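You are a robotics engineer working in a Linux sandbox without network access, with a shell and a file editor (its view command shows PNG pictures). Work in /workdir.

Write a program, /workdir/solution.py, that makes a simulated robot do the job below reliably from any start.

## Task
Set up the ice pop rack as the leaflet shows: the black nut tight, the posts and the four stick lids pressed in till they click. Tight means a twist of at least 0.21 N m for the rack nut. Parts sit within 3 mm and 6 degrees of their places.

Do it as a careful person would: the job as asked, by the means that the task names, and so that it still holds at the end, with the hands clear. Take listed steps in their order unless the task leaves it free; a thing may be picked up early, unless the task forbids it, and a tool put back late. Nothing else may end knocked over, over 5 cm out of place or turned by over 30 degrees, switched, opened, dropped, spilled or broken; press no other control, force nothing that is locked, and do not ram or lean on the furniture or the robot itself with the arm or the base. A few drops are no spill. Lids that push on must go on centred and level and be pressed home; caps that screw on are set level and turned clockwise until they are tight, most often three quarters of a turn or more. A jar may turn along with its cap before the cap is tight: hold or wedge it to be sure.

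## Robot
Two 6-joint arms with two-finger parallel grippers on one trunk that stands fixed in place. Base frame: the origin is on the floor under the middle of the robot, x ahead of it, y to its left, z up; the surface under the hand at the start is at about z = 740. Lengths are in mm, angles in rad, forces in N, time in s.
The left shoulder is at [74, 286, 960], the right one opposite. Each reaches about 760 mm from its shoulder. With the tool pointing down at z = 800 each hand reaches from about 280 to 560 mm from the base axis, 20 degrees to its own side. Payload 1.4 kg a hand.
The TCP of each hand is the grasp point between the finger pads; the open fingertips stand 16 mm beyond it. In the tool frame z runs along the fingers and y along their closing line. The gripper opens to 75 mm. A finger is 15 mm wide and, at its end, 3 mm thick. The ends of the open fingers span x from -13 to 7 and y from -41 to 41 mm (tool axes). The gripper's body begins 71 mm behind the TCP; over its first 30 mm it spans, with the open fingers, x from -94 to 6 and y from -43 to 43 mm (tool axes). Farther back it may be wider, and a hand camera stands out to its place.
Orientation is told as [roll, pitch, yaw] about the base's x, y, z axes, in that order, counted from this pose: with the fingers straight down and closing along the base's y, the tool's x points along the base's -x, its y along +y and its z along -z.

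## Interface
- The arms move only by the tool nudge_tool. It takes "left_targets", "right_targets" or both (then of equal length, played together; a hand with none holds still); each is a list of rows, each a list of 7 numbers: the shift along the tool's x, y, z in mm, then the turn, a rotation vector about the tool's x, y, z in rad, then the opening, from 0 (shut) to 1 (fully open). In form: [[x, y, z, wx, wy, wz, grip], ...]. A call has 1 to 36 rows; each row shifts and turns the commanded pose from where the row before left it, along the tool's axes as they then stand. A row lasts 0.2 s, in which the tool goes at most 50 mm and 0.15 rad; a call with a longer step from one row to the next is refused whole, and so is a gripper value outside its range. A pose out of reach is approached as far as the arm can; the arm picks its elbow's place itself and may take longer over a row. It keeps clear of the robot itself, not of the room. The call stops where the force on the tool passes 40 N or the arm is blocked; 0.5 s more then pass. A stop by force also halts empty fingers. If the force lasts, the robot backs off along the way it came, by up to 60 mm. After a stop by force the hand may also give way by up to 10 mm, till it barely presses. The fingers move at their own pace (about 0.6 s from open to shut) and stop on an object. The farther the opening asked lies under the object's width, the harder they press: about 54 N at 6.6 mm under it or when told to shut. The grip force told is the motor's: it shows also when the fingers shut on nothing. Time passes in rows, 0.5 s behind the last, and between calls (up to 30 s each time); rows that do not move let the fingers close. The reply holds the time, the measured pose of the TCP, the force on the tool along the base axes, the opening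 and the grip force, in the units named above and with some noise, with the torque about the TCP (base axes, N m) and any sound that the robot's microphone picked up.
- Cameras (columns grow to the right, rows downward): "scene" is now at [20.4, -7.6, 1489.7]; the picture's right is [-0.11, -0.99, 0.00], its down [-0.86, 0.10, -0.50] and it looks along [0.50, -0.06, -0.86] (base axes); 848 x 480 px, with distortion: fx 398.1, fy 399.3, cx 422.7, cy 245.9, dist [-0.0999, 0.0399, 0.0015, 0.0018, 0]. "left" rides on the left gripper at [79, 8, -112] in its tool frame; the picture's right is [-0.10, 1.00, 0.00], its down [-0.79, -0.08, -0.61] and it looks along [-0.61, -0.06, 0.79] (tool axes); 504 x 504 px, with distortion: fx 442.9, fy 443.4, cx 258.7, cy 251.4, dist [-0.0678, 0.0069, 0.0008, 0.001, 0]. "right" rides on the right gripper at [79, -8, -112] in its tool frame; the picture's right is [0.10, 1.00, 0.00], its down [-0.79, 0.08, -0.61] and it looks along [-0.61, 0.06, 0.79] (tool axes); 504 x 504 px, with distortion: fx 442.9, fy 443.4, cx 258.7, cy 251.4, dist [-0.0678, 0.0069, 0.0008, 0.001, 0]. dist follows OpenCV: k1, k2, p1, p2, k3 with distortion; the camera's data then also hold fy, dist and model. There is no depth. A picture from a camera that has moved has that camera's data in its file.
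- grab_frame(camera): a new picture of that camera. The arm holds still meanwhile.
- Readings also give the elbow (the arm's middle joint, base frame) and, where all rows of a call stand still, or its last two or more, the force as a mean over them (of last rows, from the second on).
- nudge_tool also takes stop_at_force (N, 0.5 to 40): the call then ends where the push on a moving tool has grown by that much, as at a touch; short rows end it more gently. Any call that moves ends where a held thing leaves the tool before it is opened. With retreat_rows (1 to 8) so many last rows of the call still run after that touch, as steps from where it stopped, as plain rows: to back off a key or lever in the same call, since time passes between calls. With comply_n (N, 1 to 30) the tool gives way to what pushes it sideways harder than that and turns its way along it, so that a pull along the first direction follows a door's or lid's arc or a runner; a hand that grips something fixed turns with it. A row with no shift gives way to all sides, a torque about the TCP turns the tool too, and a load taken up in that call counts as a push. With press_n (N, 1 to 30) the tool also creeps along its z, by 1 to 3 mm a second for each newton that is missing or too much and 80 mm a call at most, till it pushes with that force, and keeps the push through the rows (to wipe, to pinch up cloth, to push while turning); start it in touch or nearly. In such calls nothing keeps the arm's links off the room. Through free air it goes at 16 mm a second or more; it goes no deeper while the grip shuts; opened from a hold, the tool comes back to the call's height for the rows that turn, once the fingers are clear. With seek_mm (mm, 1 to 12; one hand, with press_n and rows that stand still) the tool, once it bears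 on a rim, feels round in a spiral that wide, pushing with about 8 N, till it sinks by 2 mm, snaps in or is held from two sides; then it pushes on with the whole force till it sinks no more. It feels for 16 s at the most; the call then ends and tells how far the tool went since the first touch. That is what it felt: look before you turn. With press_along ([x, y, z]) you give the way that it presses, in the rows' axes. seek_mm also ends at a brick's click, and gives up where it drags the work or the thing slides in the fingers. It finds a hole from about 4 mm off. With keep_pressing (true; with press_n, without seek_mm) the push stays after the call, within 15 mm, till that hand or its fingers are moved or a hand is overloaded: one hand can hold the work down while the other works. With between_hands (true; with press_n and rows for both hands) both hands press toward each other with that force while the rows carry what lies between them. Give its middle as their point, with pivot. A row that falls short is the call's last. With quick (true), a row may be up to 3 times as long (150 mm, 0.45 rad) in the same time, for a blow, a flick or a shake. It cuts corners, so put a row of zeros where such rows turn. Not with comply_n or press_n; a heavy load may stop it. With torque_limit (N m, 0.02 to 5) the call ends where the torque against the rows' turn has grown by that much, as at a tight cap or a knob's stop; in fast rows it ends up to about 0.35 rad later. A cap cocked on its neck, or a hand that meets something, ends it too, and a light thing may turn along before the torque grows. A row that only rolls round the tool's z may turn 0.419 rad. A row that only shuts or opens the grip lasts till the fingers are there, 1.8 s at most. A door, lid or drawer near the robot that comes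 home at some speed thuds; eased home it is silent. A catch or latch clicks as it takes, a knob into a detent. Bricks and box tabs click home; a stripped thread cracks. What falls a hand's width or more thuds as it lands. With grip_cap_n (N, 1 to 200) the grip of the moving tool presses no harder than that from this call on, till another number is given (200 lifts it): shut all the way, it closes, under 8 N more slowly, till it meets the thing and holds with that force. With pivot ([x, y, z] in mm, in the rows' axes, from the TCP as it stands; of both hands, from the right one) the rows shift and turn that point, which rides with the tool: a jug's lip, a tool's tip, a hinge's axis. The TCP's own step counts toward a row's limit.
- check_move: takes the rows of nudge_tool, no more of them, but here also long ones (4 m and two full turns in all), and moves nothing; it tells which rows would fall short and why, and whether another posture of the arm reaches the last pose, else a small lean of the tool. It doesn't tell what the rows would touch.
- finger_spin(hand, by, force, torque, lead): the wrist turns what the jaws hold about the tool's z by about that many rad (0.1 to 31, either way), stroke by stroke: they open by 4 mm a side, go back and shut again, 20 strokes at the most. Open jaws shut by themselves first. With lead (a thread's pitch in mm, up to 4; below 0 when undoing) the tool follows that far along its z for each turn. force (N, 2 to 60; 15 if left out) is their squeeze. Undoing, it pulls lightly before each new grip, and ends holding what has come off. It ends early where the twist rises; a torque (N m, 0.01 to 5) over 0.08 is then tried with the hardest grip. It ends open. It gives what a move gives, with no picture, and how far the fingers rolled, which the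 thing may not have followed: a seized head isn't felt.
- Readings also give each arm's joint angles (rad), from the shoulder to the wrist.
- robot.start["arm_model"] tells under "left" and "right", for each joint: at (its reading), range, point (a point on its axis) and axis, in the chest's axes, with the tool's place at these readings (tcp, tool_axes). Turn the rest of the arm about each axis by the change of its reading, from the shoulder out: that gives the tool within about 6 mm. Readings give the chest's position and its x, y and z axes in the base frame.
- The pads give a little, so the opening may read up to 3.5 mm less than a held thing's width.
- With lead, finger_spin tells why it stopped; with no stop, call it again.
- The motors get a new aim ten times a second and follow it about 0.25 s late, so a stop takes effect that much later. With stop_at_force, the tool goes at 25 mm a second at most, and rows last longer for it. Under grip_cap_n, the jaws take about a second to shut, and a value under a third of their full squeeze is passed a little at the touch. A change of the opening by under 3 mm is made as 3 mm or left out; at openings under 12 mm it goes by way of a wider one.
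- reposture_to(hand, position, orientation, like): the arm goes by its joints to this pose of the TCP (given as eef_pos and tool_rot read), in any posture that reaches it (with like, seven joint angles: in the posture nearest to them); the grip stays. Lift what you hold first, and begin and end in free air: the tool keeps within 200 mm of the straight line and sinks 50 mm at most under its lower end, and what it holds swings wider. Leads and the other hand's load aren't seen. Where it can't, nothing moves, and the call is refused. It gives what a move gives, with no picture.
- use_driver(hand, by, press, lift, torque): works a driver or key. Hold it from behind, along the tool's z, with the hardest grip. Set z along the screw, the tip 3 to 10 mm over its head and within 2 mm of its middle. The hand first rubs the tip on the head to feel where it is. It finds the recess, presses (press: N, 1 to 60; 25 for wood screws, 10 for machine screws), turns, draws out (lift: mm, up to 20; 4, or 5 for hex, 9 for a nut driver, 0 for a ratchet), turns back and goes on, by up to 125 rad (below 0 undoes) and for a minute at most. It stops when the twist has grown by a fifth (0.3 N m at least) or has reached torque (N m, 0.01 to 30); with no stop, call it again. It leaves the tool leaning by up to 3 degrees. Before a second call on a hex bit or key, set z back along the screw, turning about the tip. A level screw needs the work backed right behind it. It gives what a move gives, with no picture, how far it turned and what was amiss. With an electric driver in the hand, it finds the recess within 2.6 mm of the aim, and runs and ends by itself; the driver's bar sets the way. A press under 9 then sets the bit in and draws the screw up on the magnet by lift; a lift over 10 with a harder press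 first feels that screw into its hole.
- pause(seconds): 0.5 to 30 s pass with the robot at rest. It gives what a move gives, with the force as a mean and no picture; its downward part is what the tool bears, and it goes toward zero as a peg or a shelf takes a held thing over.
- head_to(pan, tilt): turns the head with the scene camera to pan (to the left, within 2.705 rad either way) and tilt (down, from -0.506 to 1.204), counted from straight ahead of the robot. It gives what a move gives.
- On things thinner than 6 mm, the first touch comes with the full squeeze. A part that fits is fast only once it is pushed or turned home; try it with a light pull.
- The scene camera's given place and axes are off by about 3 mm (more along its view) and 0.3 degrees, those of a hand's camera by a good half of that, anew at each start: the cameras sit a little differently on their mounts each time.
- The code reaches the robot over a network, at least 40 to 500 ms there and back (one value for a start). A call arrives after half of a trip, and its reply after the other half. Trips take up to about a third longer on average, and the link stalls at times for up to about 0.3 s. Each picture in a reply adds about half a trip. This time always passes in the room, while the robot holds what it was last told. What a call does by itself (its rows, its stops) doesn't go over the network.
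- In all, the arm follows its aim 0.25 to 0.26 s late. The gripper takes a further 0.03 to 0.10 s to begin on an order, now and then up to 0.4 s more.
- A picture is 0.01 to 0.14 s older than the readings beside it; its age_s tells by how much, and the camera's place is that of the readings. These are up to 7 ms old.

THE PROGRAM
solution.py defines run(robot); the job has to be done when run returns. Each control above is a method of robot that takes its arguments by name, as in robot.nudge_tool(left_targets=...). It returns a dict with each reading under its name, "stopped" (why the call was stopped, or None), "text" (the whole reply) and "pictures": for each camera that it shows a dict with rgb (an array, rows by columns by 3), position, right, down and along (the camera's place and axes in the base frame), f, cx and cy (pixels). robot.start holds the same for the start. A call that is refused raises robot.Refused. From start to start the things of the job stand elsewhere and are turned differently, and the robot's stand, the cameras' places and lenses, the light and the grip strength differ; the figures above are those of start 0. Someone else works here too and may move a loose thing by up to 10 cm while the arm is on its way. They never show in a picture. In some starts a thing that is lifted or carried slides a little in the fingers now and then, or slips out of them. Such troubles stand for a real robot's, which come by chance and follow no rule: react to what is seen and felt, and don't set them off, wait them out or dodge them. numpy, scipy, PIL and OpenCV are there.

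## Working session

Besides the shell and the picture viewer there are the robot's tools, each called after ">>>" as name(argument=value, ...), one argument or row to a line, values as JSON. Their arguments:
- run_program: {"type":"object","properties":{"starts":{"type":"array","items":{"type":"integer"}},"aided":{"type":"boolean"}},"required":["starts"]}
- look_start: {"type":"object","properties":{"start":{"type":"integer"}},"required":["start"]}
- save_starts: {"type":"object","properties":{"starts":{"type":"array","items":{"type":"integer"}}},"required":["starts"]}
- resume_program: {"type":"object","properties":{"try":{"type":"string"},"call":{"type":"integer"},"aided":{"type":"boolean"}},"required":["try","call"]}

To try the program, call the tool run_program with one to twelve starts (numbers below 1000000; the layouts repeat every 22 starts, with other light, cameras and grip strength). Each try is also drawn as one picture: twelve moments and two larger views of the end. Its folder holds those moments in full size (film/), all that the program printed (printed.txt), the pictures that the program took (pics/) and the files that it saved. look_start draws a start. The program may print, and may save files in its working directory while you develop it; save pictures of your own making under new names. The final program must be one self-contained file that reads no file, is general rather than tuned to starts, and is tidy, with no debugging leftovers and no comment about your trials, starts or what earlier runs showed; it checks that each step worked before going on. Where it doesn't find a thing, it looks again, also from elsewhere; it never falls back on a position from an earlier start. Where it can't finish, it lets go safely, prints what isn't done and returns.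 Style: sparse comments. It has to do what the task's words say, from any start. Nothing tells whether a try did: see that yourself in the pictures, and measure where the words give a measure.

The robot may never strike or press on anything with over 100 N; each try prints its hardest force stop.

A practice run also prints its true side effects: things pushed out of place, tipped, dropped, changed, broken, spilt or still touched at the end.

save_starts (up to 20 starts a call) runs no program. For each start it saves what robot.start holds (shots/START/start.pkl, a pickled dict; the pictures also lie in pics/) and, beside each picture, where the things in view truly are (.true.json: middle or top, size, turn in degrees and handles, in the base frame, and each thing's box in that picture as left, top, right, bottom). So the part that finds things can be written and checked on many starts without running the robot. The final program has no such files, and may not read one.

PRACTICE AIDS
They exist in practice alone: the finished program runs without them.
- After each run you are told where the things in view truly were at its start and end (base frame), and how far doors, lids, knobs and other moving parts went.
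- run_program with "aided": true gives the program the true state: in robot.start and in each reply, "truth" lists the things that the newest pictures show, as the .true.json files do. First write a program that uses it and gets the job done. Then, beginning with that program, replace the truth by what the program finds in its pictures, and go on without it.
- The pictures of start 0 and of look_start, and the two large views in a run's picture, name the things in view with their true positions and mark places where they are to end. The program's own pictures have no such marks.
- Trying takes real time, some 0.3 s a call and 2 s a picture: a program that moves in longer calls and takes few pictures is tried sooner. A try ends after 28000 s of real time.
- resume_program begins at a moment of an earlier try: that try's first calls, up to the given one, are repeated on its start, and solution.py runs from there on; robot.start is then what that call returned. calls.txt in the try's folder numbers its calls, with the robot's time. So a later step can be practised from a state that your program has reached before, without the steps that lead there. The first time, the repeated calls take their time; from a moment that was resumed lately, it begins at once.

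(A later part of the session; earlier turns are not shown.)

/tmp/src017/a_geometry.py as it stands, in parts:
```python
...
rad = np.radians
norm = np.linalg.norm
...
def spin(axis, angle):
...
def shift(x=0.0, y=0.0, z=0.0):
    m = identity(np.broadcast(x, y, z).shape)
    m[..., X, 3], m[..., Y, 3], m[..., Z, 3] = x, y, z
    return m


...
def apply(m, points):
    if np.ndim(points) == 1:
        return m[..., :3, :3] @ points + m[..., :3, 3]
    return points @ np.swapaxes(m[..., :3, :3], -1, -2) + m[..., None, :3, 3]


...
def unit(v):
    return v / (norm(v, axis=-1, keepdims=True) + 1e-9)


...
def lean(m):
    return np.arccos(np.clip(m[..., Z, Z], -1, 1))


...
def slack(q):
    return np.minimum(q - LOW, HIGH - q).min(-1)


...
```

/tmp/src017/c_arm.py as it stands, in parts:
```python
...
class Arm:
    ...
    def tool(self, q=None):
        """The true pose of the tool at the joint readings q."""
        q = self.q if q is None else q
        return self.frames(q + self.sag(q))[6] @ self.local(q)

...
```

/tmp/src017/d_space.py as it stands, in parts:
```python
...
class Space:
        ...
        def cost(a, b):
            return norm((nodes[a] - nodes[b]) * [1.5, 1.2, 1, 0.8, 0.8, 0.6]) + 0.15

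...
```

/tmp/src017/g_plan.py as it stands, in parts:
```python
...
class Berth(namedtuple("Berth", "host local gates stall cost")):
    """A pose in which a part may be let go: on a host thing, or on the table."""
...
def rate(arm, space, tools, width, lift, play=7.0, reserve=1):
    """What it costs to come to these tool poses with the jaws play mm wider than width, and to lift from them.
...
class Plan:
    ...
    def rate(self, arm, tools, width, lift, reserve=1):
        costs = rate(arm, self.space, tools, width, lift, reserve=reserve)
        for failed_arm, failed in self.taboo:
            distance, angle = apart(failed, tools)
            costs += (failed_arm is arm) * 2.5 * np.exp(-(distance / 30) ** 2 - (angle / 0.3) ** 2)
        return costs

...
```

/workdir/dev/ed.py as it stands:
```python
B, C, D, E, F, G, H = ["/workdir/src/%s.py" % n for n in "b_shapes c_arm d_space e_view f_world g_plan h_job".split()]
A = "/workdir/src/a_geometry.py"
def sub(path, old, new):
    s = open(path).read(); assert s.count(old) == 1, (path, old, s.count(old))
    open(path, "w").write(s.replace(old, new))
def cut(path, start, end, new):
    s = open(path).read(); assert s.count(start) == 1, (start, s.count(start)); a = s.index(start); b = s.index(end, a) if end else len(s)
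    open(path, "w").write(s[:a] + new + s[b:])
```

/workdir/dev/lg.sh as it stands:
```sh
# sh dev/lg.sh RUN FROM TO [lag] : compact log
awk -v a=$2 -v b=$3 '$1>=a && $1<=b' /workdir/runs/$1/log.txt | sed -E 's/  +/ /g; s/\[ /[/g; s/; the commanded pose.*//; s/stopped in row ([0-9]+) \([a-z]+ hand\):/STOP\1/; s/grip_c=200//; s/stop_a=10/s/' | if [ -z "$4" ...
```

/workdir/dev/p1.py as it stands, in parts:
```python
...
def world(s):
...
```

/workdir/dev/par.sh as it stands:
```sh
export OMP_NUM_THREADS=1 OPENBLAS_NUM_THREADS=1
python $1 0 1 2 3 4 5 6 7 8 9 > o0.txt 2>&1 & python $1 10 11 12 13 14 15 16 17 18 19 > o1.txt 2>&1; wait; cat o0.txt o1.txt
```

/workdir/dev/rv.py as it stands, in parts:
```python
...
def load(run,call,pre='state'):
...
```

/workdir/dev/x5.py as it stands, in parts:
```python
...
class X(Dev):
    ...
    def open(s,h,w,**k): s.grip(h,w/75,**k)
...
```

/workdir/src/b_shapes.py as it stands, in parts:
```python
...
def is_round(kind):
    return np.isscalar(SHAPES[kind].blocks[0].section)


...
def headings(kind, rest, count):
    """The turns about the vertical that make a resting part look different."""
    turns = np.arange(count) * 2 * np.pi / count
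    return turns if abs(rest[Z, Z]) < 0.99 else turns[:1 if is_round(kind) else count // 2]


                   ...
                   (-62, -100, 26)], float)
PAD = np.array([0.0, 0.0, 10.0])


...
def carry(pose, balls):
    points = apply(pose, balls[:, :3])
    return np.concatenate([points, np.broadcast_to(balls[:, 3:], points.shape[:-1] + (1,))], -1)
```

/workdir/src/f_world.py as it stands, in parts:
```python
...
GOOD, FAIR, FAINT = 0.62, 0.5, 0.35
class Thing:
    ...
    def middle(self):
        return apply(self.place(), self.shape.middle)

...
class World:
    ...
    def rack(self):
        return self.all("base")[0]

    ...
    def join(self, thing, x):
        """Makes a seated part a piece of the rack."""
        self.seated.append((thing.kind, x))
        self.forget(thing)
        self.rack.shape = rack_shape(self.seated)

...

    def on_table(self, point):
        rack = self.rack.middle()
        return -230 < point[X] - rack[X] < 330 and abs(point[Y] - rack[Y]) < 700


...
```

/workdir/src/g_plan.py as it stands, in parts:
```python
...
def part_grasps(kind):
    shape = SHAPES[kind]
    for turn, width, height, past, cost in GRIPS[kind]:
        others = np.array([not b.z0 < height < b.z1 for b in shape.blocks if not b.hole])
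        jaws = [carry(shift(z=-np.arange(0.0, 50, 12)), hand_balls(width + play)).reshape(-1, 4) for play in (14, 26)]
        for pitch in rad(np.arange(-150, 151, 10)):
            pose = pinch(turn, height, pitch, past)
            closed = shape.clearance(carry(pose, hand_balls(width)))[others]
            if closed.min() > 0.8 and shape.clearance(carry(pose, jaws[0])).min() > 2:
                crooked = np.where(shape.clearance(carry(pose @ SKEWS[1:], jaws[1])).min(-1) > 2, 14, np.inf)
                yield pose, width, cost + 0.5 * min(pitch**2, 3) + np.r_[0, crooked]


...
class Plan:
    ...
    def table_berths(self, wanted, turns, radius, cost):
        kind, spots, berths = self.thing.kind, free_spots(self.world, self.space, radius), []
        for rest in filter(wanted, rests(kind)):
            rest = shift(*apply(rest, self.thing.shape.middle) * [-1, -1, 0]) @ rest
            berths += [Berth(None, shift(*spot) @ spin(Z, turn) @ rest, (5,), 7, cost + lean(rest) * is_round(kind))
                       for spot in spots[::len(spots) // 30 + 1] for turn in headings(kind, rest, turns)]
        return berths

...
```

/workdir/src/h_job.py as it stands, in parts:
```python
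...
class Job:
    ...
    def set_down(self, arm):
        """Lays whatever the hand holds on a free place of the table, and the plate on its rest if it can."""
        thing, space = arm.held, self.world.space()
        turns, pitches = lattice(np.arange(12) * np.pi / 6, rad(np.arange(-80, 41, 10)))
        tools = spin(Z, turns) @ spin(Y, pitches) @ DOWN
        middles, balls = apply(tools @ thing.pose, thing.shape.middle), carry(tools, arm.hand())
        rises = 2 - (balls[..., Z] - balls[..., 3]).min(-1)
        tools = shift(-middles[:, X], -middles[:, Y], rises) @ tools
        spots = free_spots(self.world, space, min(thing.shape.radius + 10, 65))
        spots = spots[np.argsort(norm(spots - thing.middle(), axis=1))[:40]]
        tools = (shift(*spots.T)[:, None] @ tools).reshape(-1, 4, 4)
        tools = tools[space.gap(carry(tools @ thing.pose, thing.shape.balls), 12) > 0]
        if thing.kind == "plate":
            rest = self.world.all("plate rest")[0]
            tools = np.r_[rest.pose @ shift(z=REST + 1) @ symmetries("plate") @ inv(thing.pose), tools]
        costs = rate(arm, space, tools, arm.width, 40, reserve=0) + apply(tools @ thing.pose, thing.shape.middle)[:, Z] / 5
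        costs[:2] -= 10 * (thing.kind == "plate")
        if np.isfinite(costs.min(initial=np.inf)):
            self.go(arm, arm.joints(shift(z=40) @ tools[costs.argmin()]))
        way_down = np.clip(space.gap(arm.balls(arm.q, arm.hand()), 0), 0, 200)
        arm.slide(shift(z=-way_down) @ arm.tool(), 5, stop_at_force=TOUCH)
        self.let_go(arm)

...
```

```bash
cd /workdir/dev; cat m1.py; cat v5.py | head -40
```

```text
# kinematic mock: exercises the job logic without vision
from p1 import *
import types
class Mock:
    class Refused(Exception): pass
    def __init__(s,st):
        s.start=st; s.r={k:v for k,v in st.items() if k!='pictures'}; s.t=0; s.calls=0; s.turned=0; s.gap=(1e9,); s.press=0
        s.pose={n:Arm(s,n).pose for n in('left','right')}
    def nudge_tool(s,left_targets=None,right_targets=None,**k):
        n='left' if left_targets else 'right'; rows=np.array(left_targets or right_targets); a=s.job.world.arms[n=='right']; r=s.r
        assert len(rows)<=36 and norm(rows[:,:3],axis=1).max()<=50 and norm(rows[:,3:6],axis=1).max()<=.15,rows
        for row in rows:
            s.pose[n]=s.pose[n]@twist(row[:6]); q=solve(a.side,s.pose[n])
            if slack(q)<-.03: print('LIMIT',n,q,[f.name for f in traceback.extract_stack()[-6:-2]])
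        P=s.pose[n]; r[n+'_eef_pos']=P[:3,3]; r[n+'_tool_rot']=Rotation.from_matrix(P[:3,:3]@DOWN[:3,:3]).as_euler('xyz')
        r[n+'_grip_width']=rows[-1,6]*75 or s.width-1.2; r['stopped']=None; r['text']=''; r[n+'_ft_force']=[0,0,0]
        if 'press' in [f.name for f in traceback.extract_stack()]: r['text']='heard: snap'
        tight='tighten' in [f.name for f in traceback.extract_stack()]
        if 'torque_limit' in k or tight:
            s.turned+=norm(rows[:,3:6],axis=1).sum()
            if s.turned>37.5 and not tight: r['stopped']='torque'
        r[n+'_torque']=[0,0,max(s.turned-37.5,0)*.5*tight]
        if 'screw' in [f.name for f in traceback.extract_stack()] and not rows[-1,6]: r[n+'_grip_width']=28.6
        s.t+=.2*len(rows)+.8; s.calls+=1
        return r
import traceback
def look(self,arm):
    self.robot.t+=.4; self.robot.looks+=1; return types.SimpleNamespace(used={t:.9 for t in self.things})
World.look=look; Arm.caught=lambda self: True
_pick=Job.pick; _put=Job.put; _drive=Job.drive;_rec=Job.install
def pick(self,plan):
    self.world.robot.width=plan.width; OUT.append('%s %s%s%.0f'%(plan.thing.kind.replace('round ','r').replace('flat ','f'),plan.arm.name[0].upper(),'~'*int(plan.skew>0),np.degrees(np.arccos(-plan.grasp[2,2])))); _pick(self,plan)
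def install(self,kind):
    try: _rec(self,kind)
    except Setback as e: OUT.append('!!'+str(e)); raise
Job.pick=pick; Job.install=install
if __name__=='__main__':
  for s in map(int,sys.argv[1:]):
    w=world(s); w.seated=[]; m=Mock(w.robot.start); m.looks=0; job=m.job=Job(m); w.robot=m; job.world=w; OUT=[]; t0=time.time()
    for a in w.arms: a.robot=m
    job.survey=lambda:None
    try: job.work(); job.park()
    except Exception as e: OUT.append('FAIL '+repr(e))
    print(s,'rss',__import__('resource').getrusage(0).ru_maxrss//1024,'cpu %.0f sim %.0f calls %d looks %d'%(time.time()-t0,m.t,m.calls,m.looks),', '.join(OUT),flush=True)
from v2 import *
import v2
def evaluate(s):
    t0=time.time(); w,views=load(s); out=[]
    for kind in ('base','mold board','lid board','plate'):
        if not w.find_flat(kind,views): out.append('NO '+kind)
    if not w.all('base'): return w,views,out
    w.digest(views,w.things)

    for kind in TINTS: w.find(kind,views)
    if len(w.all('post'))!=2 or max(lean(t.pose) for t in w.all('post'))>.1: out.append('POSTS')
    ps=w.all('post'); w.things=[t for t in w.things if t not in ps]; w.things+=ps[:1]; w.find_lying_posts(views); out+=['LYING %s'%t.middle() for t in w.all('post') if lean(t.pose)>.2]; w.things=[t for t in w.things if t.kind!='post']
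    T=[t for t in truths(s) if t['name'] not in('ice pop rack leaflet','plate rest','rack post') and NAMES.get(t['name'],t['name']) in SHAPES]
    b=w.all('base')[0]; tb=[t for t in T if t['name']=='rack base'][0]
    A=shift(*tb['centre'][:2],0)@spin(Z,(rad(tb['yaw'])-heading(b.pose)+np.pi/2)%np.pi-np.pi/2)@shift(*-b.middle()[:2],0)
    left=list(w.things); errs=[]
    for t in T:
        k=NAMES.get(t['name'],t['name']); c=[(norm(apply(A,x.middle())-t['centre']),i) for i,x in enumerate(left) if x.kind==k]
        if not c or min(c)[0]>30: out.append(f'MISS {k} {t["centre"]} {t["tilt"]}'); continue
        x=left.pop(min(c)[1]); e=apply(A,x.middle())-t['centre']; dt=np.degrees(lean(x.pose))-t['tilt']; errs.append(norm(e))
        if norm(e)>9 or abs(dt)>5: out.append(f'{k} e{e.round(0)} tilt{dt:.0f} n{sum(x in v.used for v in views)}')
    out+=[f'EXTRA {x.kind} {x.middle().round()}' for x in left]
    return w,views,[f'{time.time()-t0:.0f}s med {np.median(errs):.1f}']+out
if __name__=='__main__':
    for s in map(int,sys.argv[1:]):
        w,views,out=evaluate(s); print(s,'; '.join(out),flush=True)
    if len(sys.argv)==2: show(w,views)
```

```bash
cd /workdir/dev; cat > /tmp/e1.py <<'EOF'
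from ed import *
sub(F, '''    def on_table(self, point):''', '''    def brink(self, points):
        """The cost of being so near the table's edge that a falling part might tumble over it."""
        away = points - self.rack.middle()
        return np.maximum(np.maximum(-away[..., X] - 40, np.abs(away[..., Y]) - 520), 0) / 60

    def on_table(self, point):''')
sub(G, '''            berths += [Berth(None, shift(*spot) @ spin(Z, turn) @ rest, (5,), 7, cost + lean(rest) * is_round(kind))
                       for spot in spots[::len(spots) // 30 + 1] for turn in headings(kind, rest, turns)]
''', '''            for spot in spots[::len(spots) // 30 + 1]:
                risk = self.world.brink(spot) + lean(rest) * is_round(kind)
                berths += [Berth(None, shift(*spot) @ spin(Z, turn) @ rest, (5,), 7, cost + risk)
                           for turn in headings(kind, rest, turns)]
''')
sub(H, '''        spots = spots[np.argsort(norm(spots - thing.middle(), axis=1))[:40]]
''', '''        spots = spots[np.argsort(norm(spots - thing.middle(), axis=1) + 150 * self.world.brink(spots))[:40]]
''')
sub(H, '''        costs = rate(arm, space, tools, arm.width, 40, reserve=0) + apply(tools @ thing.pose, thing.shape.middle)[:, Z] / 5
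''', '''        middles = apply(tools @ thing.pose, thing.shape.middle)
        costs = rate(arm, space, tools, arm.width, 40, reserve=0) + middles[:, Z] / 5 + self.world.brink(middles)
''')
sub(G, '''                yield pose, width, cost + 0.5 * min(pitch**2, 3) + np.r_[0, crooked]
''', '''                end_on = "mold" in kind and abs(unit(apply(pose, CAMERA) - shape.middle)[Z]) > np.cos(rad(18))
                yield pose, width, cost + 0.5 * min(pitch**2, 3) + 1.5 * end_on + np.r_[0, crooked]
''')
sub(B, '''PAD = np.array([0.0, 0.0, 10.0])
''', '''PAD, CAMERA = np.array([0.0, 0.0, 10.0]), np.array([79.0, 0.0, -112.0])
''')
sub('/workdir/dev/m1.py', '''            if slack(q)<-.03''', '''            if a.held:
                p=apply(a.tool(q)@a.held.pose,a.held.shape.middle); s.carry.append((a.held.kind,*(p-s.job.world.rack.middle())[:2],p[2]-740,norm(row[:3])))
            if slack(q)<-.03''')
sub('/workdir/dev/m1.py', "s.press=0", "s.press=0; s.carry=[]")
sub('/workdir/dev/m1.py', "', '.join(OUT),flush=True)", "', '.join(OUT),flush=True); pickle.dump(m.carry,open('/tmp/carry%d.pkl'%s,'wb'))")
sub('/workdir/dev/m1.py', "import types", "import types,pickle")
EOF
PYTHONPATH=. python /tmp/e1.py; time sh par.sh m1.py | cut -c1-330
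```

```text
0 rss 162 cpu 50 sim 786 calls 358 looks 72 post L50, post R10, post L10, plate R25, nut R10, rmold L20, rmold L40, fmold R60, fmold L70, rlid R90, rlid R10, rlid R130, rlid R80, rlid L20, flid R110, flid R80, flid R20, flid R120, flid R80, flid R10
1 rss 162 cpu 38 sim 791 calls 359 looks 71 post L50, post R10, post L10, plate L25, nut L20, rmold R20, rmold L20, fmold L40, fmold L30, rlid R60, rlid R10, rlid R100, rlid R60, rlid L20, flid R90, flid R80, flid R30, flid R130, flid R80, flid R10
2 rss 169 cpu 33 sim 717 calls 320 looks 63 post L50, post R10, post L10, plate R25, nut L20, rmold R20, rmold R20, fmold L40, fmold L30, rlid R10, rlid R70, rlid R10, flid R70, flid R20, flid R140, flid R80, flid R10
3 rss 174 cpu 37 sim 799 calls 349 looks 69 flid L110, post R50, post R10, post L10, plate L25, nut L20, rmold R10, rmold L10, fmold L10, fmold L30, rlid R60, rlid L10, rlid R70, rlid R60, rlid R10, flid L80, flid R20, flid R70, flid R20
4 rss 174 cpu 31 sim 822 calls 387 looks 71 flid R50, flid R~150, post L50, post R10, post L10, plate L25, nut L20, rmold L30, rmold L20, fmold L30, fmold R30, rlid L80, rlid R20, rlid R60, rlid R80, rlid L20, flid L50, flid L20, flid R80, flid R20
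5 rss 181 cpu 32 sim 852 calls 392 looks 73 post L60, post R10, post L10, plate R42, nut L40, rmold L50, rmold L50, fmold R40, fmold L50, rlid R60, rlid R60, rlid R30, rlid R150, rlid L80, rlid R20, flid R60, flid R40, flid R80, flid R80, flid R20
6 rss 185 cpu 41 sim 863 calls 399 looks 77 fmold L70, post R50, post R10, post L10, rlid R120, plate L25, nut L10, rmold R20, rmold L20, fmold L40, fmold L60, rlid R80, rlid R10, rlid L100, rlid L60, rlid L10, flid R80, flid R40, flid L10, flid R60, flid R80, flid R10
7 rss 191 cpu 37 sim 779 calls 344 looks 68 flid R80, post L50, post R10, post L10, plate L25, nut R0, rmold L20, rmold L30, fmold L40, fmold L40, rlid R80, rlid R10, rlid R90, rlid R60, rlid R10, flid R20, flid R~80, flid R80, flid R10
8 rss 191 cpu 34 sim 828 calls 389 looks 72 post L50, post R10, post L10, rlid R70, plate R33, nut L20, rmold R20, rmold L20, fmold L50, fmold L30, rlid R60, rlid R20, rlid R90, rlid L20, flid R80, flid L80, flid L20, flid R90, flid R80, flid R20
9 rss 191 cpu 38 sim 761 calls 341 looks 68 flid R100, post R20, post R10, post L10, plate R25, nut R0, rmold R10, rmold R40, fmold L50, fmold L20, rlid R60, rlid R10, rlid R80, rlid R10, flid R80, flid R10, flid R90, flid R80, flid R10
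10 rss 155 cpu 43 sim 746 calls 334 looks 65 post L10, post L10, plate L25, nut L0, rmold L10, rmold L80, fmold L20, fmold L10, rlid L60, rlid R10, rlid R90, rlid L10, flid R70, flid R50, flid L10, flid R140, flid R80, flid R10
11 rss 166 cpu 31 sim 745 calls 331 looks 66 post R50, post R10, post L10, plate L25, nut L20, rmold L20, rmold L10, fmold L30, fmold L10, rlid R70, rlid R10, rlid R110, rlid R60, rlid R10, flid R80, flid R20, flid R60, flid R10
12 rss 170 cpu 45 sim 841 calls 384 looks 78 post R50, post R10, post L10, rlid R60, plate R17, nut R10, rmold R20, rmold L50, fmold L40, fmold R30, fmold L30, rlid R60, rlid R10, rlid R110, rlid R80, rlid R10, flid R140, flid L80, flid R20, flid R100, flid R80, flid R10
13 rss 175 cpu 48 sim 847 calls 374 looks 74 post R20, post R10, post L10, rlid R90, plate L25, nut R50, rmold R10, rmold L40, fmold R10, fmold L100, fmold R40, rlid R60, rlid R10, rlid R70, rlid R10, flid R100, flid R80, flid R10, flid L150, flid L80, flid R10
14 rss 176 cpu 41 sim 759 calls 342 looks 68 post R50, post R10, post L10, plate L25, nut R40, rmold R0, rmold R0, fmold L40, fmold L0, rlid R110, rlid R60, rlid R10, rlid R110, rlid R60, rlid R10, flid R80, flid R10, flid R80, flid R10
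15 rss 181 cpu 30 sim 826 calls 388 looks 71 post L50, post R10, post L10, flid R60, plate R25, nut L50, rmold L30, rmold L20, fmold L40, fmold L30, rlid R90, rlid R20, rlid R120, rlid R80, rlid L20, flid R50, flid L20, flid L70, flid L80, flid R20
16 rss 185 cpu 38 sim 826 calls 375 looks 73 post L30, post R10, post L10, plate L25, nut L10, rmold L20, rmold L20, fmold R20, fmold L10, rlid R90, rlid L20, rlid R100, rlid R60, rlid L10, flid R100, flid R80, flid L20, flid L150, flid R80, flid R10
17 rss 185 cpu 34 sim 770 calls 343 looks 68 post L10, post L10, rlid R70, plate L25, nut L0, rmold L10, rmold L0, fmold L20, fmold L40, rlid R20, rlid R40, rlid R10, flid R110, flid R80, flid R40, flid L10, flid R150, flid R80, flid R10
18 rss 185 cpu 39 sim 788 calls 354 looks 71 post R50, post R10, post L10, plate L25, nut R20, rmold L40, rmold L120, rmold L60, fmold R20, fmold R0, rlid R60, rlid R10, rlid R80, rlid R10, flid R110, flid R80, flid R20, flid R120, flid R80, flid R10
19 rss 185 cpu 39 sim 813 calls 369 looks 74 fmold R40, post R50, post R10, post L10, plate R17, nut L20, rmold R30, rmold L20, fmold R30, fmold L40, rlid R60, rlid R60, rlid R20, rlid R80, rlid R10, flid R100, flid R80, flid R20, flid R110, flid R80, flid R10
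real	6m29.735s
user	12m13.405s
sys	0m6.241s
```

```bash
cd /workdir/dev
cat > t6.py <<'EOF'
import pickle,numpy as np
np.set_printoptions(precision=2,suppress=True,linewidth=160)
A=[]
for s in range(20):
    c=pickle.load(open('/tmp/carry%d.pkl'%s,'rb')); a=np.array([r[1:] for r in c]); k=np.array([r[0] for r in c]); d=np.minimum(a[:,0]+200,680-np.abs(a[:,1])); A.append(np.c_[d,a[:,2:]])
    print(s,'mm',int(a[:,3].sum()),'share beyond/<50/<100',[round(float(a[d<t,3].sum()/a[:,3].sum()),2) for t in (0,50,100)],'min',int(d.min()),k[d.argmin()],'height med/90',np.percentile(a[a[:,3]>15,2],[50,90]).round())
A=np.vstack(A); print([A[A[:,0]<t,2].sum()/A[:,2].sum() for t in (0,50,100,150)])
EOF
python t6.py
```

```text
0 mm 8800 share beyond/<50/<100 [0.0, 0.01, 0.03] min 46 flat lid height med/90 [124. 173.]
1 mm 9254 share beyond/<50/<100 [0.0, 0.0, 0.03] min 40 round lid height med/90 [127. 166.]
2 mm 7312 share beyond/<50/<100 [0.0, 0.0, 0.03] min 72 round mold height med/90 [125. 179.]
3 mm 8959 share beyond/<50/<100 [0.0, 0.0, 0.02] min 59 nut height med/90 [121. 183.]
4 mm 8308 share beyond/<50/<100 [0.0, 0.01, 0.05] min 45 round lid height med/90 [122. 200.]
5 mm 9263 share beyond/<50/<100 [0.0, 0.0, 0.07] min 26 flat lid height med/90 [139. 195.]
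6 mm 8750 share beyond/<50/<100 [0.0, 0.0, 0.03] min 55 round mold height med/90 [123. 189.]
7 mm 9024 share beyond/<50/<100 [0.0, 0.01, 0.05] min 21 round lid height med/90 [139. 182.]
8 mm 8768 share beyond/<50/<100 [0.0, 0.0, 0.09] min 47 round mold height med/90 [140. 187.]
9 mm 8894 share beyond/<50/<100 [0.0, 0.0, 0.05] min 80 flat lid height med/90 [121. 168.]
10 mm 8284 share beyond/<50/<100 [0.0, 0.01, 0.03] min 33 round lid height med/90 [145. 191.]
11 mm 8431 share beyond/<50/<100 [0.0, 0.0, 0.03] min 41 round mold height med/90 [129. 180.]
12 mm 9523 share beyond/<50/<100 [0.0, 0.03, 0.1] min 21 flat lid height med/90 [116. 167.]
13 mm 9692 share beyond/<50/<100 [0.0, 0.01, 0.09] min 23 flat mold height med/90 [121. 179.]
14 mm 8145 share beyond/<50/<100 [0.0, 0.0, 0.06] min 49 flat mold height med/90 [121. 169.]
15 mm 9752 share beyond/<50/<100 [0.0, 0.04, 0.06] min 9 round lid height med/90 [147. 186.]
16 mm 9048 share beyond/<50/<100 [0.0, 0.02, 0.06] min 29 flat mold height med/90 [138. 190.]
17 mm 9091 share beyond/<50/<100 [0.0, 0.02, 0.04] min 26 flat lid height med/90 [133. 175.]
18 mm 8332 share beyond/<50/<100 [0.0, 0.02, 0.08] min 29 round lid height med/90 [124. 177.]
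19 mm 9558 share beyond/<50/<100 [0.0, 0.0, 0.04] min 35 round mold height med/90 [121. 178.]
[np.float64(0.0), np.float64(0.009717405499179748), np.float64(0.052339137066889765), np.float64(0.12508343577589107)]
```

```bash
cd /workdir; W=175 sh dev/lg.sh 017_start15 140 180 | cut -c1-175; echo; W=175 sh dev/lg.sh 017_start18 315 335
```

```text
140 264.0 - r 6 at [346.3 -232.4 871.3] F [-0.4 -1.1 -0.3] Tz 0.01 w 25.3 
140 264.0 J.pick plate[636.1 -58.7 756.4] l0 left w23 pitch42 skew0 cost0.4
141 270.9 - r 30 at [204.2 -487.6 980.6] F [-0.1 0.1 0.1] Tz 0.01 w 74.7 
142 276.2 - l 23 at [605.3 27.4 811. ] F [2. -1.5 -0.4] Tz -0.01 w 74.8 
143 276.2 look 0.2s plate 0.78 d2.4;
144 277.9 - l 1 at [606.2 28.9 810.8] F [0.2 0.2 0.6] Tz 0.02 w 36.9  
145 279.9 - l 6 at [633.2 23.4 780.3] F [-3.5 1.7 0.2] Tz -0.05 w 36.9 
146 280.8 - l 1 at [632. 24.1 779.6] F [2.4 -0.7 0.1] Tz -0.01 w 36.9 
147 282.7 - l 6 at [645.2 20.5 764.4] F [-1.5 1.5 1.3] Tz 0.02 w 36.9 s 
148 283.9 - l 1 at [646.6 20.1 765.7] F [-1.9 0.6 0.9] Tz 0.00 w 22.1  
149 285.4 - l 4 at [641.2 21.9 782.6] F [-0.2 -0.3 -2. ] Tz -0.04 w 20.8 held [630.7 -57.5 770.2] 
150 285.4 tracked [0.7 -0.5 0.7] [-3.3 -12.8 0. ]
150 285.4 look 1.3s plate 0.63 d5.7;
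150 285.4 J.put plate[635.1 -58.6 768.4] l12 left w23 pitch42 skew0 cost0.4
151 289.3 - l 7 at [460.5 85.5 873.2] F [-2.5 1.3 -0.6] Tz 0.00 w 20.8 held [463.4 4.6 857.8] 
151 289.3 J.lower left base[468.1 2.4 828.1] l0
152 289.3 look 1.0s base 0.68 d1.6; plate 0.82 d0.7; flat mold 0.72 d1.8;
153 291.9 - l 3 at [462.5 84.3 863.5] F [-0.3 -1.3 -1.6] Tz -0.01 w 20.8 held [466.7 3.2 849.3] 
154 292.9 - l 1 at [464.9 83.4 863.1] F [-1. 0.4 -1.2] Tz -0.04 w 20.8 held [469. 2.2 849.5] 
155 293.8 - l 1 at [464.1 83.5 862.9] F [0. -0.8 -1.2] Tz 0.01 w 20.8 held [468. 2.3 849.3] 
156 295.6 - l 5 at [463.9 83.1 856.1] F [-1.6 2.5 3.6] Tz -0.10 w 20.6 held [467.7 1.9 842.4] s 
157 296.5 - l 1 at [463.1 83.3 851.5] F [-2. 0.4 -1.1] Tz -0.02 w 20.6 held [466.7 2.1 837.2] 
158 297.4 - l 1 at [464.8 83.8 854.4] F [-1. 0.8 -1.2] Tz 0.04 w 20.6 held [468.8 2.7 840.3] 
159 299.2 - l 5 at [463.8 83.7 845.5] F [0.9 -0.7 -0.8] Tz 0.04 w 20.6 held [467.9 2.6 831.5] s 
160 300.6 - l 3 at [464. 83.7 842.8] F [-1.7 -0.1 0.4] Tz 0.03 w 20.6 held [468.1 2.6 828.8] s 
161 301.5 - l 1 at [463.9 83.4 843.1] F [-0.4 0.2 0.5] Tz 0.03 w 20.6 held [468. 2.3 829.1] 
162 302.6 - l 1 at [465.3 82.2 844.2] F [-1.3 1.2 0.7] Tz 0.00 w 30.6 held [469.4 1. 830.5]  
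163 304.6 - l 6 at [439.8 82.3 898.5] F [0.2 -0.2 -0.7] Tz -0.02 w 30.6 
163 304.6 J.check left plate[468. 2.3 830.6] l0 0.0
164 304.6 look 0.3s plate 0.73 d0.9; flat mold 0.75 d0.8;
164 304.6 STATE [('plate', 0.0)] cpu 38
164 304.6 J.install nut
164 304.6 J.scan (41, 3) 2
165 309.0 - l 14 at [336.4 310.5 928.5] F [1.5 -0.4 0.7] Tz 0.02 w 75.0 
166 309.0 look 0.3s mold board 0.83 d1.4; round mold 0.84 d1.8;
167 312.7 - l 12 at [239.1 270.2 924.9] F [0.6 0.2 0. ] Tz -0.01 w 75.0 
168 312.7 look 0.3s mold board 0.68 d0.7; flat lid 0.89 d0.5; round mold 0.79 d0.2;
168 312.7 identified flat mold[359.1 249.7 792.1] l0 [-0.2 0.1 100. ]
168 312.7 J.pick nut[728.1 387.2 750. ] l0 left w29 pitch50 skew0 cost0.5
169 318.5 - l 17 at [678. 402.9 799.1] F [-2.2 -0.8 0.5] Tz 0.00 w 75.0 
170 318.5 look 0.1s nut 0.93 d0.7;
171 320.3 - l 1 at [677.8 402.4 799.1] F [-0.1 0.1 -0.1] Tz 0.02 w 43.0  
172 322.2 - l 6 at [708.5 396.2 774.8] F [-3.1 -1.3 -0.6] Tz 0.03 w 43.0 
173 323.2 - l 1 at [708.3 394.1 772. ] F [4. 1.8 -1.7] Tz 0.01 w 43.0 
174 325.1 - l 6 at [721.6 389.3 760.7] F [-2.2 -0.4 0.3] Tz 0.03 w 43.0 s 
175 326.3 - l 1 at [722.6 389.2 760.3] F [1.4 -0.4 0.8] Tz 0.00 w 28.6  
176 327.8 - l 4 at [721.6 388.8 780.8] F [-0.7 -0.1 -0.9] Tz 0.00 w 28.6 held [726.9 386.8 760.5] 
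177 327.8 tracked [-0.6 -0.1 3. ] [-0.3 4.6 0.1]
177 327.8 look 0.5s nut 0.96 d2.8;
177 327.8 J.put nut[730.2 386. 770.1] l5 left w29 pitch50 skew0 cost0.5
178 332.8 - l 17 at [466.1 12.3 881.7] F [2.3 0.1 -0.6] Tz -0.01 w 28.6 held [465.9 3.2 860.8] 
178 332.8 J.lower left base[468.1 2.1 840.1] l0
179 332.8 look 0.8s base 0.72 d0.3; lid board 0.70 d1.2; flat lid 0.89 d1.1; round lid 0.81 d0.9; round lid 0.77 d1.0; nut 0.94 d0.3;
180 335.4 - l 4 at [469.2 10.2 871.4] F [-0.1 -0.4 0. ] Tz 0.01 w 28.6 held [469.1 0.9 850.4] 

315 678.3 - r 1 at [419.9 -207.8 852.9] F [-0.6 -0.2 -0.6] Tz -0.02 w 45.1 held [420.5 -205.5 764. ] 
316 679.6 - r 1 at [420.1 -208.2 852.9] F [0.4 -0.1 -0.3] Tz -0.02 w 55.0 held [420.7 -205.9 764. ]  
317 681.9 - r 6 at [420.5 -219.3 911.7] F [1. 1.4 0.7] Tz -0.05 w 55.0 
317 681.9 J.check right flat mold[419.7 -203.5 801. ] l0 103.0
318 681.9 look 0.4s base 0.80 d1.1; flat mold 0.85 d3.5;
318 681.9 STATE [('flat mold', 103.0)] cpu 60
318 681.9 J.install round lid
318 681.9 J.pick round lid[632.6 -187.8 762.5] l110 right w14 pitch60 skew0 cost3.2
319 687.3 - r 8 at [610.9 -269.3 796.7] F [-3.1 1.1 0.7] Tz -0.03 w 75.0 
320 687.3 look 0.2s mold board 0.57 d1.5; flat lid 0.93 d0.7; round lid 0.75 d1.1;
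321 689.6 - r 1 at [611.8 -270. 796.4] F [-1.3 -0.1 0.5] Tz -0.02 w 28.3  
322 691.7 - r 6 at [618.5 -238.1 775.5] F [-2. 0.3 1.1] Tz 0.03 w 28.3 
323 692.8 - r 1 at [618. -239.3 768.7] F [3. -0.1 0.1] Tz 0.00 w 28.3 
324 693.8 - r 1 at [621.2 -239.6 775.4] F [-2. 0.5 -0.2] Tz -0.03 w 28.3 
325 694.9 - r 1 at [616. -240.4 769.8] F [2.9 0. 0.3] Tz -0.02 w 28.3 
326 697.2 - r 6 at [623.7 -224.6 763.9] F [0.9 -0.8 1. ] Tz -0.03 w 28.3 s 
326 697.2 !! SETBACK the fingers do not get round the round lid
327 699.3 - r 6 at [612.3 -268.2 803.5] F [0. 0.3 -0.2] Tz 0.00 w 28.3 
327 699.3 J.install round lid
327 699.3 J.pick round lid[251.3 -439.9 763.5] l110 right w14 pitch80 skew0 cost4.2
328 707.9 - r 27 at [289.6 -485.5 814.9] F [-0.5 0. -0.1] Tz 0.01 w 74.8 
329 707.9 look 0.2s round lid 0.89 d0.3;
330 710.0 - r 1 at [289.1 -485.2 814. ] F [0.8 0.5 -0.7] Tz 0.00 w 28.3  
331 711.1 - r 1 at [288.7 -485.5 817. ] F [1.2 -1.6 -0.7] Tz 0.01 w 28.3 
332 713.2 - r 6 at [273.9 -469.2 785.4] F [-0.1 -0.2 -0.3] Tz -0.02 w 28.3 
333 714.2 - r 1 at [275.1 -469.9 781.7] F [0.1 0. 0.3] Tz 0.01 w 28.3 
334 716.3 - r 6 at [270.3 -460.9 764.6] F [-0.3 -0.4 0.2] Tz 0.00 w 28.3 s 
335 717.6 - r 1 at [270.4 -460.3 764.5] F [-0.5 -0.1 0.3] Tz 0.02 w 12.7  
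```

```bash
cd /workdir; W=150 sh dev/lg.sh 017_start19 170 262 | cut -c1-150
```

```text
170 295.6 look 0.6s base 0.81 d1.7; lid board 0.84 d2.9; flat lid 0.83 d2.9; round lid 0.71 d3.1; nut 0.93 d0.1;
171 297.8 - l 3 at [417.5 -47.6 869.9] F [-0.4 -1.1 -0.7] Tz -0.02 w 28.3 held [418.4 -50.3 846.9] 
172 298.7 - l 1 at [417.2 -45.7 872.8] F [0.9 -0.4 -0.1] Tz -0.02 w 28.3 held [418.1 -48.3 849.8] 
173 299.7 - l 1 at [417.6 -46.5 873.2] F [-0.2 -0.2 0.1] Tz -0.01 w 28.3 held [418.5 -49.1 850.3] 
174 300.6 - l 1 at [417.8 -46.9 872.8] F [-0.1 -0.2 -0.6] Tz 0.02 w 28.3 held [418.6 -49.6 849.8] 
175 302.3 - l 5 at [418. -48.8 862.3] F [2. -0.9 1.7] Tz 0.07 w 28.5 held [419. -51.6 839.4] s 
176 303.2 - l 1 at [417.6 -49.3 862.6] F [2.1 -1.9 1.7] Tz -0.05 w 28.5 held [418.6 -52.2 839.7] 
177 304.7 - l 4 at [420.5 -47.1 862.6] F [-4.2 1.8 -3.1] Tz -0.03 w 28.5 held [421.3 -49.9 839.6] 
178 306.4 - l 5 at [415.8 -50.2 863.1] F [4.1 0.8 0. ] Tz -0.11 w 28.5 held [416.9 -53.1 840.2] 
179 307.9 - l 4 at [418.1 -49.2 862.3] F [-2.5 3.3 -2.8] Tz 0.05 w 28.5 held [419.1 -52.1 839.4] 
180 309.2 - l 3 at [416.9 -49.2 871.8] F [-0.2 0.4 -1.4] Tz -0.02 w 28.5 held [417.7 -51.9 848.8] 
181 310.9 - l 5 at [417.7 -49.3 864.9] F [-0.2 0.2 -0.6] Tz -0.01 w 28.5 held [418.5 -51.9 841.9] s 
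182 311.7 - l 1 at [417.6 -49.3 864.9] F [0.3 -0.5 0.7] Tz 0.00 w 28.3 held [418.4 -51.9 841.9] s 
183 312.6 - l 1 at [417.6 -49.5 866.3] F [-1. 0.7 -1.1] Tz 0.01 w 28.3 held [418.4 -52.1 843.3] 
184 314.1 - l 4 at [422. -47.9 867.7] F [-1.3 0.8 -0.2] Tz -0.03 w 28.3 held [422.8 -50.5 844.7] 
185 315.8 - l 5 at [416.2 -50.3 865.9] F [1.9 -0.8 0.5] Tz 0.01 w 28.5 held [417.3 -52.7 842.9] 
186 317.3 - l 4 at [417.4 -49.4 867.7] F [1. 0.2 0.3] Tz -0.02 w 28.3 held [418.3 -51.9 844.7] 
187 318.6 - l 3 at [419. -46.5 869.9] F [0. -0.1 0. ] Tz 0.01 w 28.3 held [419.7 -49.1 846.9] 
188 319.6 - l 1 at [420.7 -46.9 872.3] F [-2.4 1.4 -0.3] Tz -0.02 w 28.3 held [421.5 -49.6 849.3] 
189 320.6 - l 1 at [419.3 -47. 872.4] F [2.7 -2.3 0.1] Tz -0.01 w 28.3 held [420.1 -49.7 849.4] 
190 322.2 - l 5 at [419.5 -47.9 866. ] F [0. 0.4 1.6] Tz 0.02 w 28.3 held [420.4 -50.6 843. ] s 
191 323.1 - l 1 at [419.5 -48. 865.9] F [-0.1 -0.7 1.8] Tz -0.04 w 28.3 held [420.4 -50.7 842.9] s 
192 324.0 - l 1 at [419.4 -49. 867. ] F [0.8 -1.2 0. ] Tz 0.01 w 28.3 held [420.3 -51.8 844. ] 
193 325.5 - l 4 at [422.7 -47.4 867.7] F [-1.7 0.7 0. ] Tz 0.05 w 28.3 held [423.4 -50.1 844.7] 
194 327.2 - l 5 at [416.4 -49.8 866.6] F [1.3 -0.9 0.8] Tz 0.01 w 28.3 held [417.5 -52.5 843.7] 
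195 328.8 - l 4 at [419.2 -48.3 868.4] F [-0.8 1.3 -0.7] Tz 0.03 w 28.3 held [420.2 -51. 845.4] 
196 330.1 - l 3 at [415.6 -47.3 870. ] F [0.5 -2.1 -0.9] Tz -0.04 w 28.3 held [416.4 -50. 847. ] 
197 330.9 - l 1 at [415.3 -47.9 873. ] F [-1.1 0.8 0. ] Tz -0.01 w 28.3 held [416.1 -50.6 850. ] 
198 331.8 - l 1 at [416.1 -46.5 872.8] F [0.5 -0.3 0.4] Tz 0.00 w 28.3 held [416.9 -49.2 849.8] 
199 332.7 - l 1 at [415.6 -46.2 871.9] F [0.4 -1. 0.4] Tz -0.01 w 28.3 held [416.4 -48.9 849. ] 
200 334.4 - l 5 at [414.5 -47. 868.3] F [-0.9 0.7 -0.3] Tz -0.02 w 28.3 held [415.4 -49.7 845.4] s STOP5 the force on the tool changed by as much as w
201 335.3 - l 1 at [415.2 -48.1 868.8] F [-1.3 1.5 0. ] Tz 0.01 w 28.3 held [416.1 -50.8 845.8] 
202 335.3 look 0.5s base 0.81 d0.9; lid board 0.76 d1.4; flat lid 0.85 d1.4; nut 0.94 d0.0;
203 337.3 - l 3 at [418.2 -51. 871.8] F [-1.4 0.7 -0.9] Tz -0.02 w 28.3 held [419.1 -53.7 848.8] 
204 338.2 - l 1 at [418.5 -51. 871.8] F [-2.8 1.6 -0.8] Tz -0.01 w 28.3 held [419.3 -53.5 848.8] 
205 339.1 - l 1 at [419.2 -48.9 870.8] F [0.8 -1.6 0.3] Tz 0.01 w 28.3 held [420. -51.6 847.8] 
206 340.0 - l 1 at [419.3 -49.9 871.9] F [0.3 -0.5 -0.7] Tz 0.03 w 28.3 held [420.1 -52.7 848.9] 
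207 341.7 - l 5 at [418.5 -48.9 864. ] F [-0.3 0.1 -0.8] Tz 0.00 w 28.3 held [419.5 -51.4 841.1] s 
208 342.6 - l 1 at [418.6 -48.3 863.3] F [0.6 0.2 -0.3] Tz 0.00 w 28.3 held [419.6 -50.9 840.4] 
209 344.1 - l 4 at [420.6 -47. 865.4] F [-1. 0.9 -0.2] Tz 0.00 w 28.3 held [421.4 -49.6 842.4] 
210 345.9 - l 5 at [415.9 -50.1 864.9] F [2.1 -0.1 0. ] Tz -0.02 w 28.3 held [417.3 -52.6 841.9] 
211 347.3 - l 4 at [418.5 -49. 867.3] F [-0.4 1.4 -0.9] Tz -0.01 w 28.3 held [419.7 -51.5 844.3] 
212 348.6 - l 3 at [418.9 -44.5 870.4] F [1. -1.5 0.1] Tz 0.00 w 28.3 held [419.8 -47.2 847.4] 
213 349.5 - l 1 at [418.1 -45. 871.8] F [0.2 0. -0.4] Tz 0.00 w 28.3 held [419. -47.7 848.8] 
214 351.2 - l 5 at [417.9 -45.5 866.7] F [0.3 0.1 6.4] Tz -0.04 w 28.3 held [418.8 -48.2 843.7] s 
215 352.5 - l 3 at [417.6 -45.5 868.3] F [-1.8 1.4 0. ] Tz -0.01 w 28.3 held [418.5 -48.2 845.3] 
216 354.0 - l 4 at [423.6 -43.9 869. ] F [-1.4 1.6 0.6] Tz 0.03 w 28.3 held [424.5 -46.7 846. ] 
217 355.7 - l 5 at [411.9 -47.4 868.3] F [1.3 -0.8 1.7] Tz -0.03 w 28.3 held [412.7 -50.1 845.3] 
218 357.2 - l 4 at [417.6 -46.1 868.8] F [-1.5 1. -0.2] Tz -0.01 w 28.3 held [418.5 -48.8 845.8] 
219 358.5 - l 3 at [416. -49.4 872.4] F [-1.2 0.2 -0.4] Tz -0.02 w 28.3 held [416.9 -52.2 849.5] 
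220 359.4 - l 1 at [414.3 -48.7 870.6] F [-0.8 0.1 -0.2] Tz 0.00 w 28.3 held [415.2 -51.4 847.6] 
221 360.2 - l 1 at [414.4 -50.1 873.3] F [-0.4 1.2 0. ] Tz -0.04 w 28.3 held [415.3 -52.8 850.3] 
222 361.1 - l 1 at [414.7 -49. 871.5] F [2.3 -1.1 0.2] Tz 0.03 w 28.3 held [415.5 -51.7 848.5] 
223 363.0 - l 4 at [415. -49.7 868. ] F [-1.8 1.2 0.1] Tz 0.03 w 28.3 held [415.9 -52.4 845. ] s STOP4 the force on the tool changed by as much as was
224 363.9 - l 1 at [414. -50.5 868. ] F [0.6 -0.1 1.4] Tz -0.02 w 28.3 held [414.9 -53.2 845. ] 
225 365.2 - l 3 at [421. -48.9 873.2] F [-1.3 1.4 -0.4] Tz 0.00 w 28.3 held [422. -51.6 850.3] 
226 366.1 - l 1 at [421.8 -47.6 872. ] F [0.4 -0.2 0. ] Tz -0.02 w 28.3 held [422.7 -50.3 849.1] 
227 367.2 - l 1 at [420.5 -48.4 871.4] F [-2.6 2.5 0.3] Tz 0.02 w 28.3 held [421.3 -51.1 848.4] 
228 368.1 - l 1 at [420.5 -48.3 871.7] F [0. -0.8 0.7] Tz 0.01 w 28.3 held [421.3 -51. 848.7] 
229 369.8 - l 5 at [421.5 -47.7 866.3] F [-3.1 1.6 4.5] Tz 0.02 w 28.3 held [422.4 -50.4 843.3] s 
230 370.6 - l 1 at [421.2 -47.9 866.4] F [-2.1 1.2 3. ] Tz -0.03 w 28.3 held [422. -50.6 843.4] s 
231 371.9 - l 3 at [421.5 -48.6 868.2] F [-2.1 1.5 0. ] Tz 0.00 w 28.3 held [422.4 -51.3 845.2] 
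232 373.4 - l 4 at [426.7 -47.2 868.6] F [-1.8 0.6 -1.1] Tz -0.04 w 28.3 held [427.5 -49.9 845.6] 
233 375.1 - l 5 at [419.9 -49.5 868.1] F [0.8 -0.2 1.2] Tz -0.02 w 28.3 held [421.1 -52.1 845.1] 
234 376.6 - l 4 at [422. -47.9 869.5] F [-1.2 1.5 0.2] Tz 0.02 w 28.3 held [422.9 -50.5 846.6] 
235 377.9 - l 3 at [415.6 -44.6 868.5] F [0.9 -0.1 -1.4] Tz 0.02 w 28.3 held [416.3 -47.1 845.5] 
236 378.8 - l 1 at [415.6 -45.1 872.3] F [1.9 -0.6 0.2] Tz 0.01 w 28.3 held [416.5 -47.8 849.3] 
237 380.5 - l 5 at [415.2 -44.4 866.8] F [0.2 0.6 7.1] Tz -0.01 w 28.3 held [416.1 -47.1 843.8] s 
238 381.8 - l 3 at [415.1 -43.9 868.2] F [1.3 -1.6 1.5] Tz -0.02 w 28.3 held [416.1 -46.8 845.3] 
239 383.2 - l 4 at [420.7 -43.1 870. ] F [-1.6 1.6 -1.2] Tz 0.02 w 28.3 held [421.7 -46.1 847.1] 
240 385.0 - l 5 at [408.4 -45.3 868.9] F [0.6 -1. 0.1] Tz 0.03 w 28.3 held [409.3 -48.2 846. ] 
241 386.5 - l 4 at [413.6 -45.7 869.9] F [-1. 0.9 0.3] Tz 0.02 w 28.3 held [414.6 -48.7 847. ] 
241 386.5 !! SETBACK the nut does not go in
242 388.8 - l 8 at [412.6 -45.3 961.5] F [-2.7 1.6 -1.3] Tz 0.02 w 28.3 held [413.6 -48.4 938.6] 
243 388.8 look 0.6s base 0.72 d1.2; lid board 0.80 d1.5; flat mold 0.95 d1.7; flat lid 0.80 d1.3; round lid 0.86 d2.0; nut 0.92 d0.1;
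243 388.8 J.put nut[413.8 -48.1 950.1] l1 left w29 pitch20 skew0 cost0.1
244 392.0 - l 8 at [417.1 -48.4 884.7] F [-1.5 0.2 -0.4] Tz 0.02 w 28.2 held [419.6 -49.7 861.6] 
244 392.0 J.lower left base[419. -49.6 840.1] l0
245 392.0 look 0.8s base 0.68 d0.9; round lid 0.81 d1.6; round lid 0.80 d1.6; nut 0.95 d0.1;
246 394.6 - l 4 at [415.8 -48.3 872. ] F [-0.3 0.4 0.1] Tz -0.02 w 28.2 held [418.5 -49.6 848.9] 
247 395.5 - l 1 at [416.9 -48.3 872.1] F [0.4 -0.2 -0.4] Tz 0.01 w 28.2 held [419.5 -49.7 849. ] 
248 397.1 - l 5 at [417.1 -48.5 862.8] F [1.4 -1.1 -1.6] Tz -0.08 w 28.2 held [419.9 -49.9 839.7] s 
249 398.1 - l 1 at [417.1 -48.6 862.8] F [0.4 -0.9 2.2] Tz -0.02 w 28.2 held [419.9 -50.1 839.7] 
250 399.6 - l 4 at [419.2 -46.4 863.3] F [-0.3 -4.5 1.9] Tz 0.02 w 28.2 held [422.1 -48. 840.2] 
251 401.3 - l 5 at [416.2 -50.4 863.4] F [0.6 3.7 -1.6] Tz -0.10 w 28.2 held [419. -51.8 840.2] 
252 402.8 - l 4 at [418. -48. 863.2] F [3.1 -2.4 1.2] Tz -0.06 w 28.2 held [420.8 -49.4 840.1] 
253 403.6 - l 1 at [418.5 -47.5 863.2] F [2. -3.7 3.5] Tz 0.01 w 28.2 held [421.4 -48.9 840.1] 
254 404.7 - l 1 at [417.7 -48.5 862.7] F [1.1 -1. 0.9] Tz 0.00 w 37.1 held [420.6 -50. 839.6]  
255 406.6 - l 6 at [396.8 -37.8 917.1] F [0.4 -0.8 -0.1] Tz 0.02 w 37.1 
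255 406.6 J.screw nut[419. -49.5 851.1] l0
256 411.2 - l 18 at [201.3 486.8 976.5] F [1. 0.6 -0.3] Tz 0.03 w 75.0 
257 417.5 - r 28 at [433. -63.9 923. ] F [-0.6 -1.5 -0.5] Tz -0.01 w 74.9 
258 417.5 look 0.4s base 0.75 d1.2; mold board 0.84 d2.6; round mold 0.90 d2.3; nut 0.87 d1.4;
259 419.4 - r 1 at [433.4 -63.5 922.8] F [1. -0.5 0.7] Tz 0.01 w 45.8  
260 421.5 - r 7 at [420. -52.1 863.3] F [-0.7 0.2 0. ] Tz 0.01 w 45.8 
261 422.4 - r 1 at [420.9 -51.5 863.1] F [-0.7 -0.4 0.4] Tz -0.04 w 45.8 
262 424.5 - r 1 at [420.8 -50.9 863.4] F [0.3 -0.1 1.5] Tz -0.01 w 29.1 grip_c=8 
```

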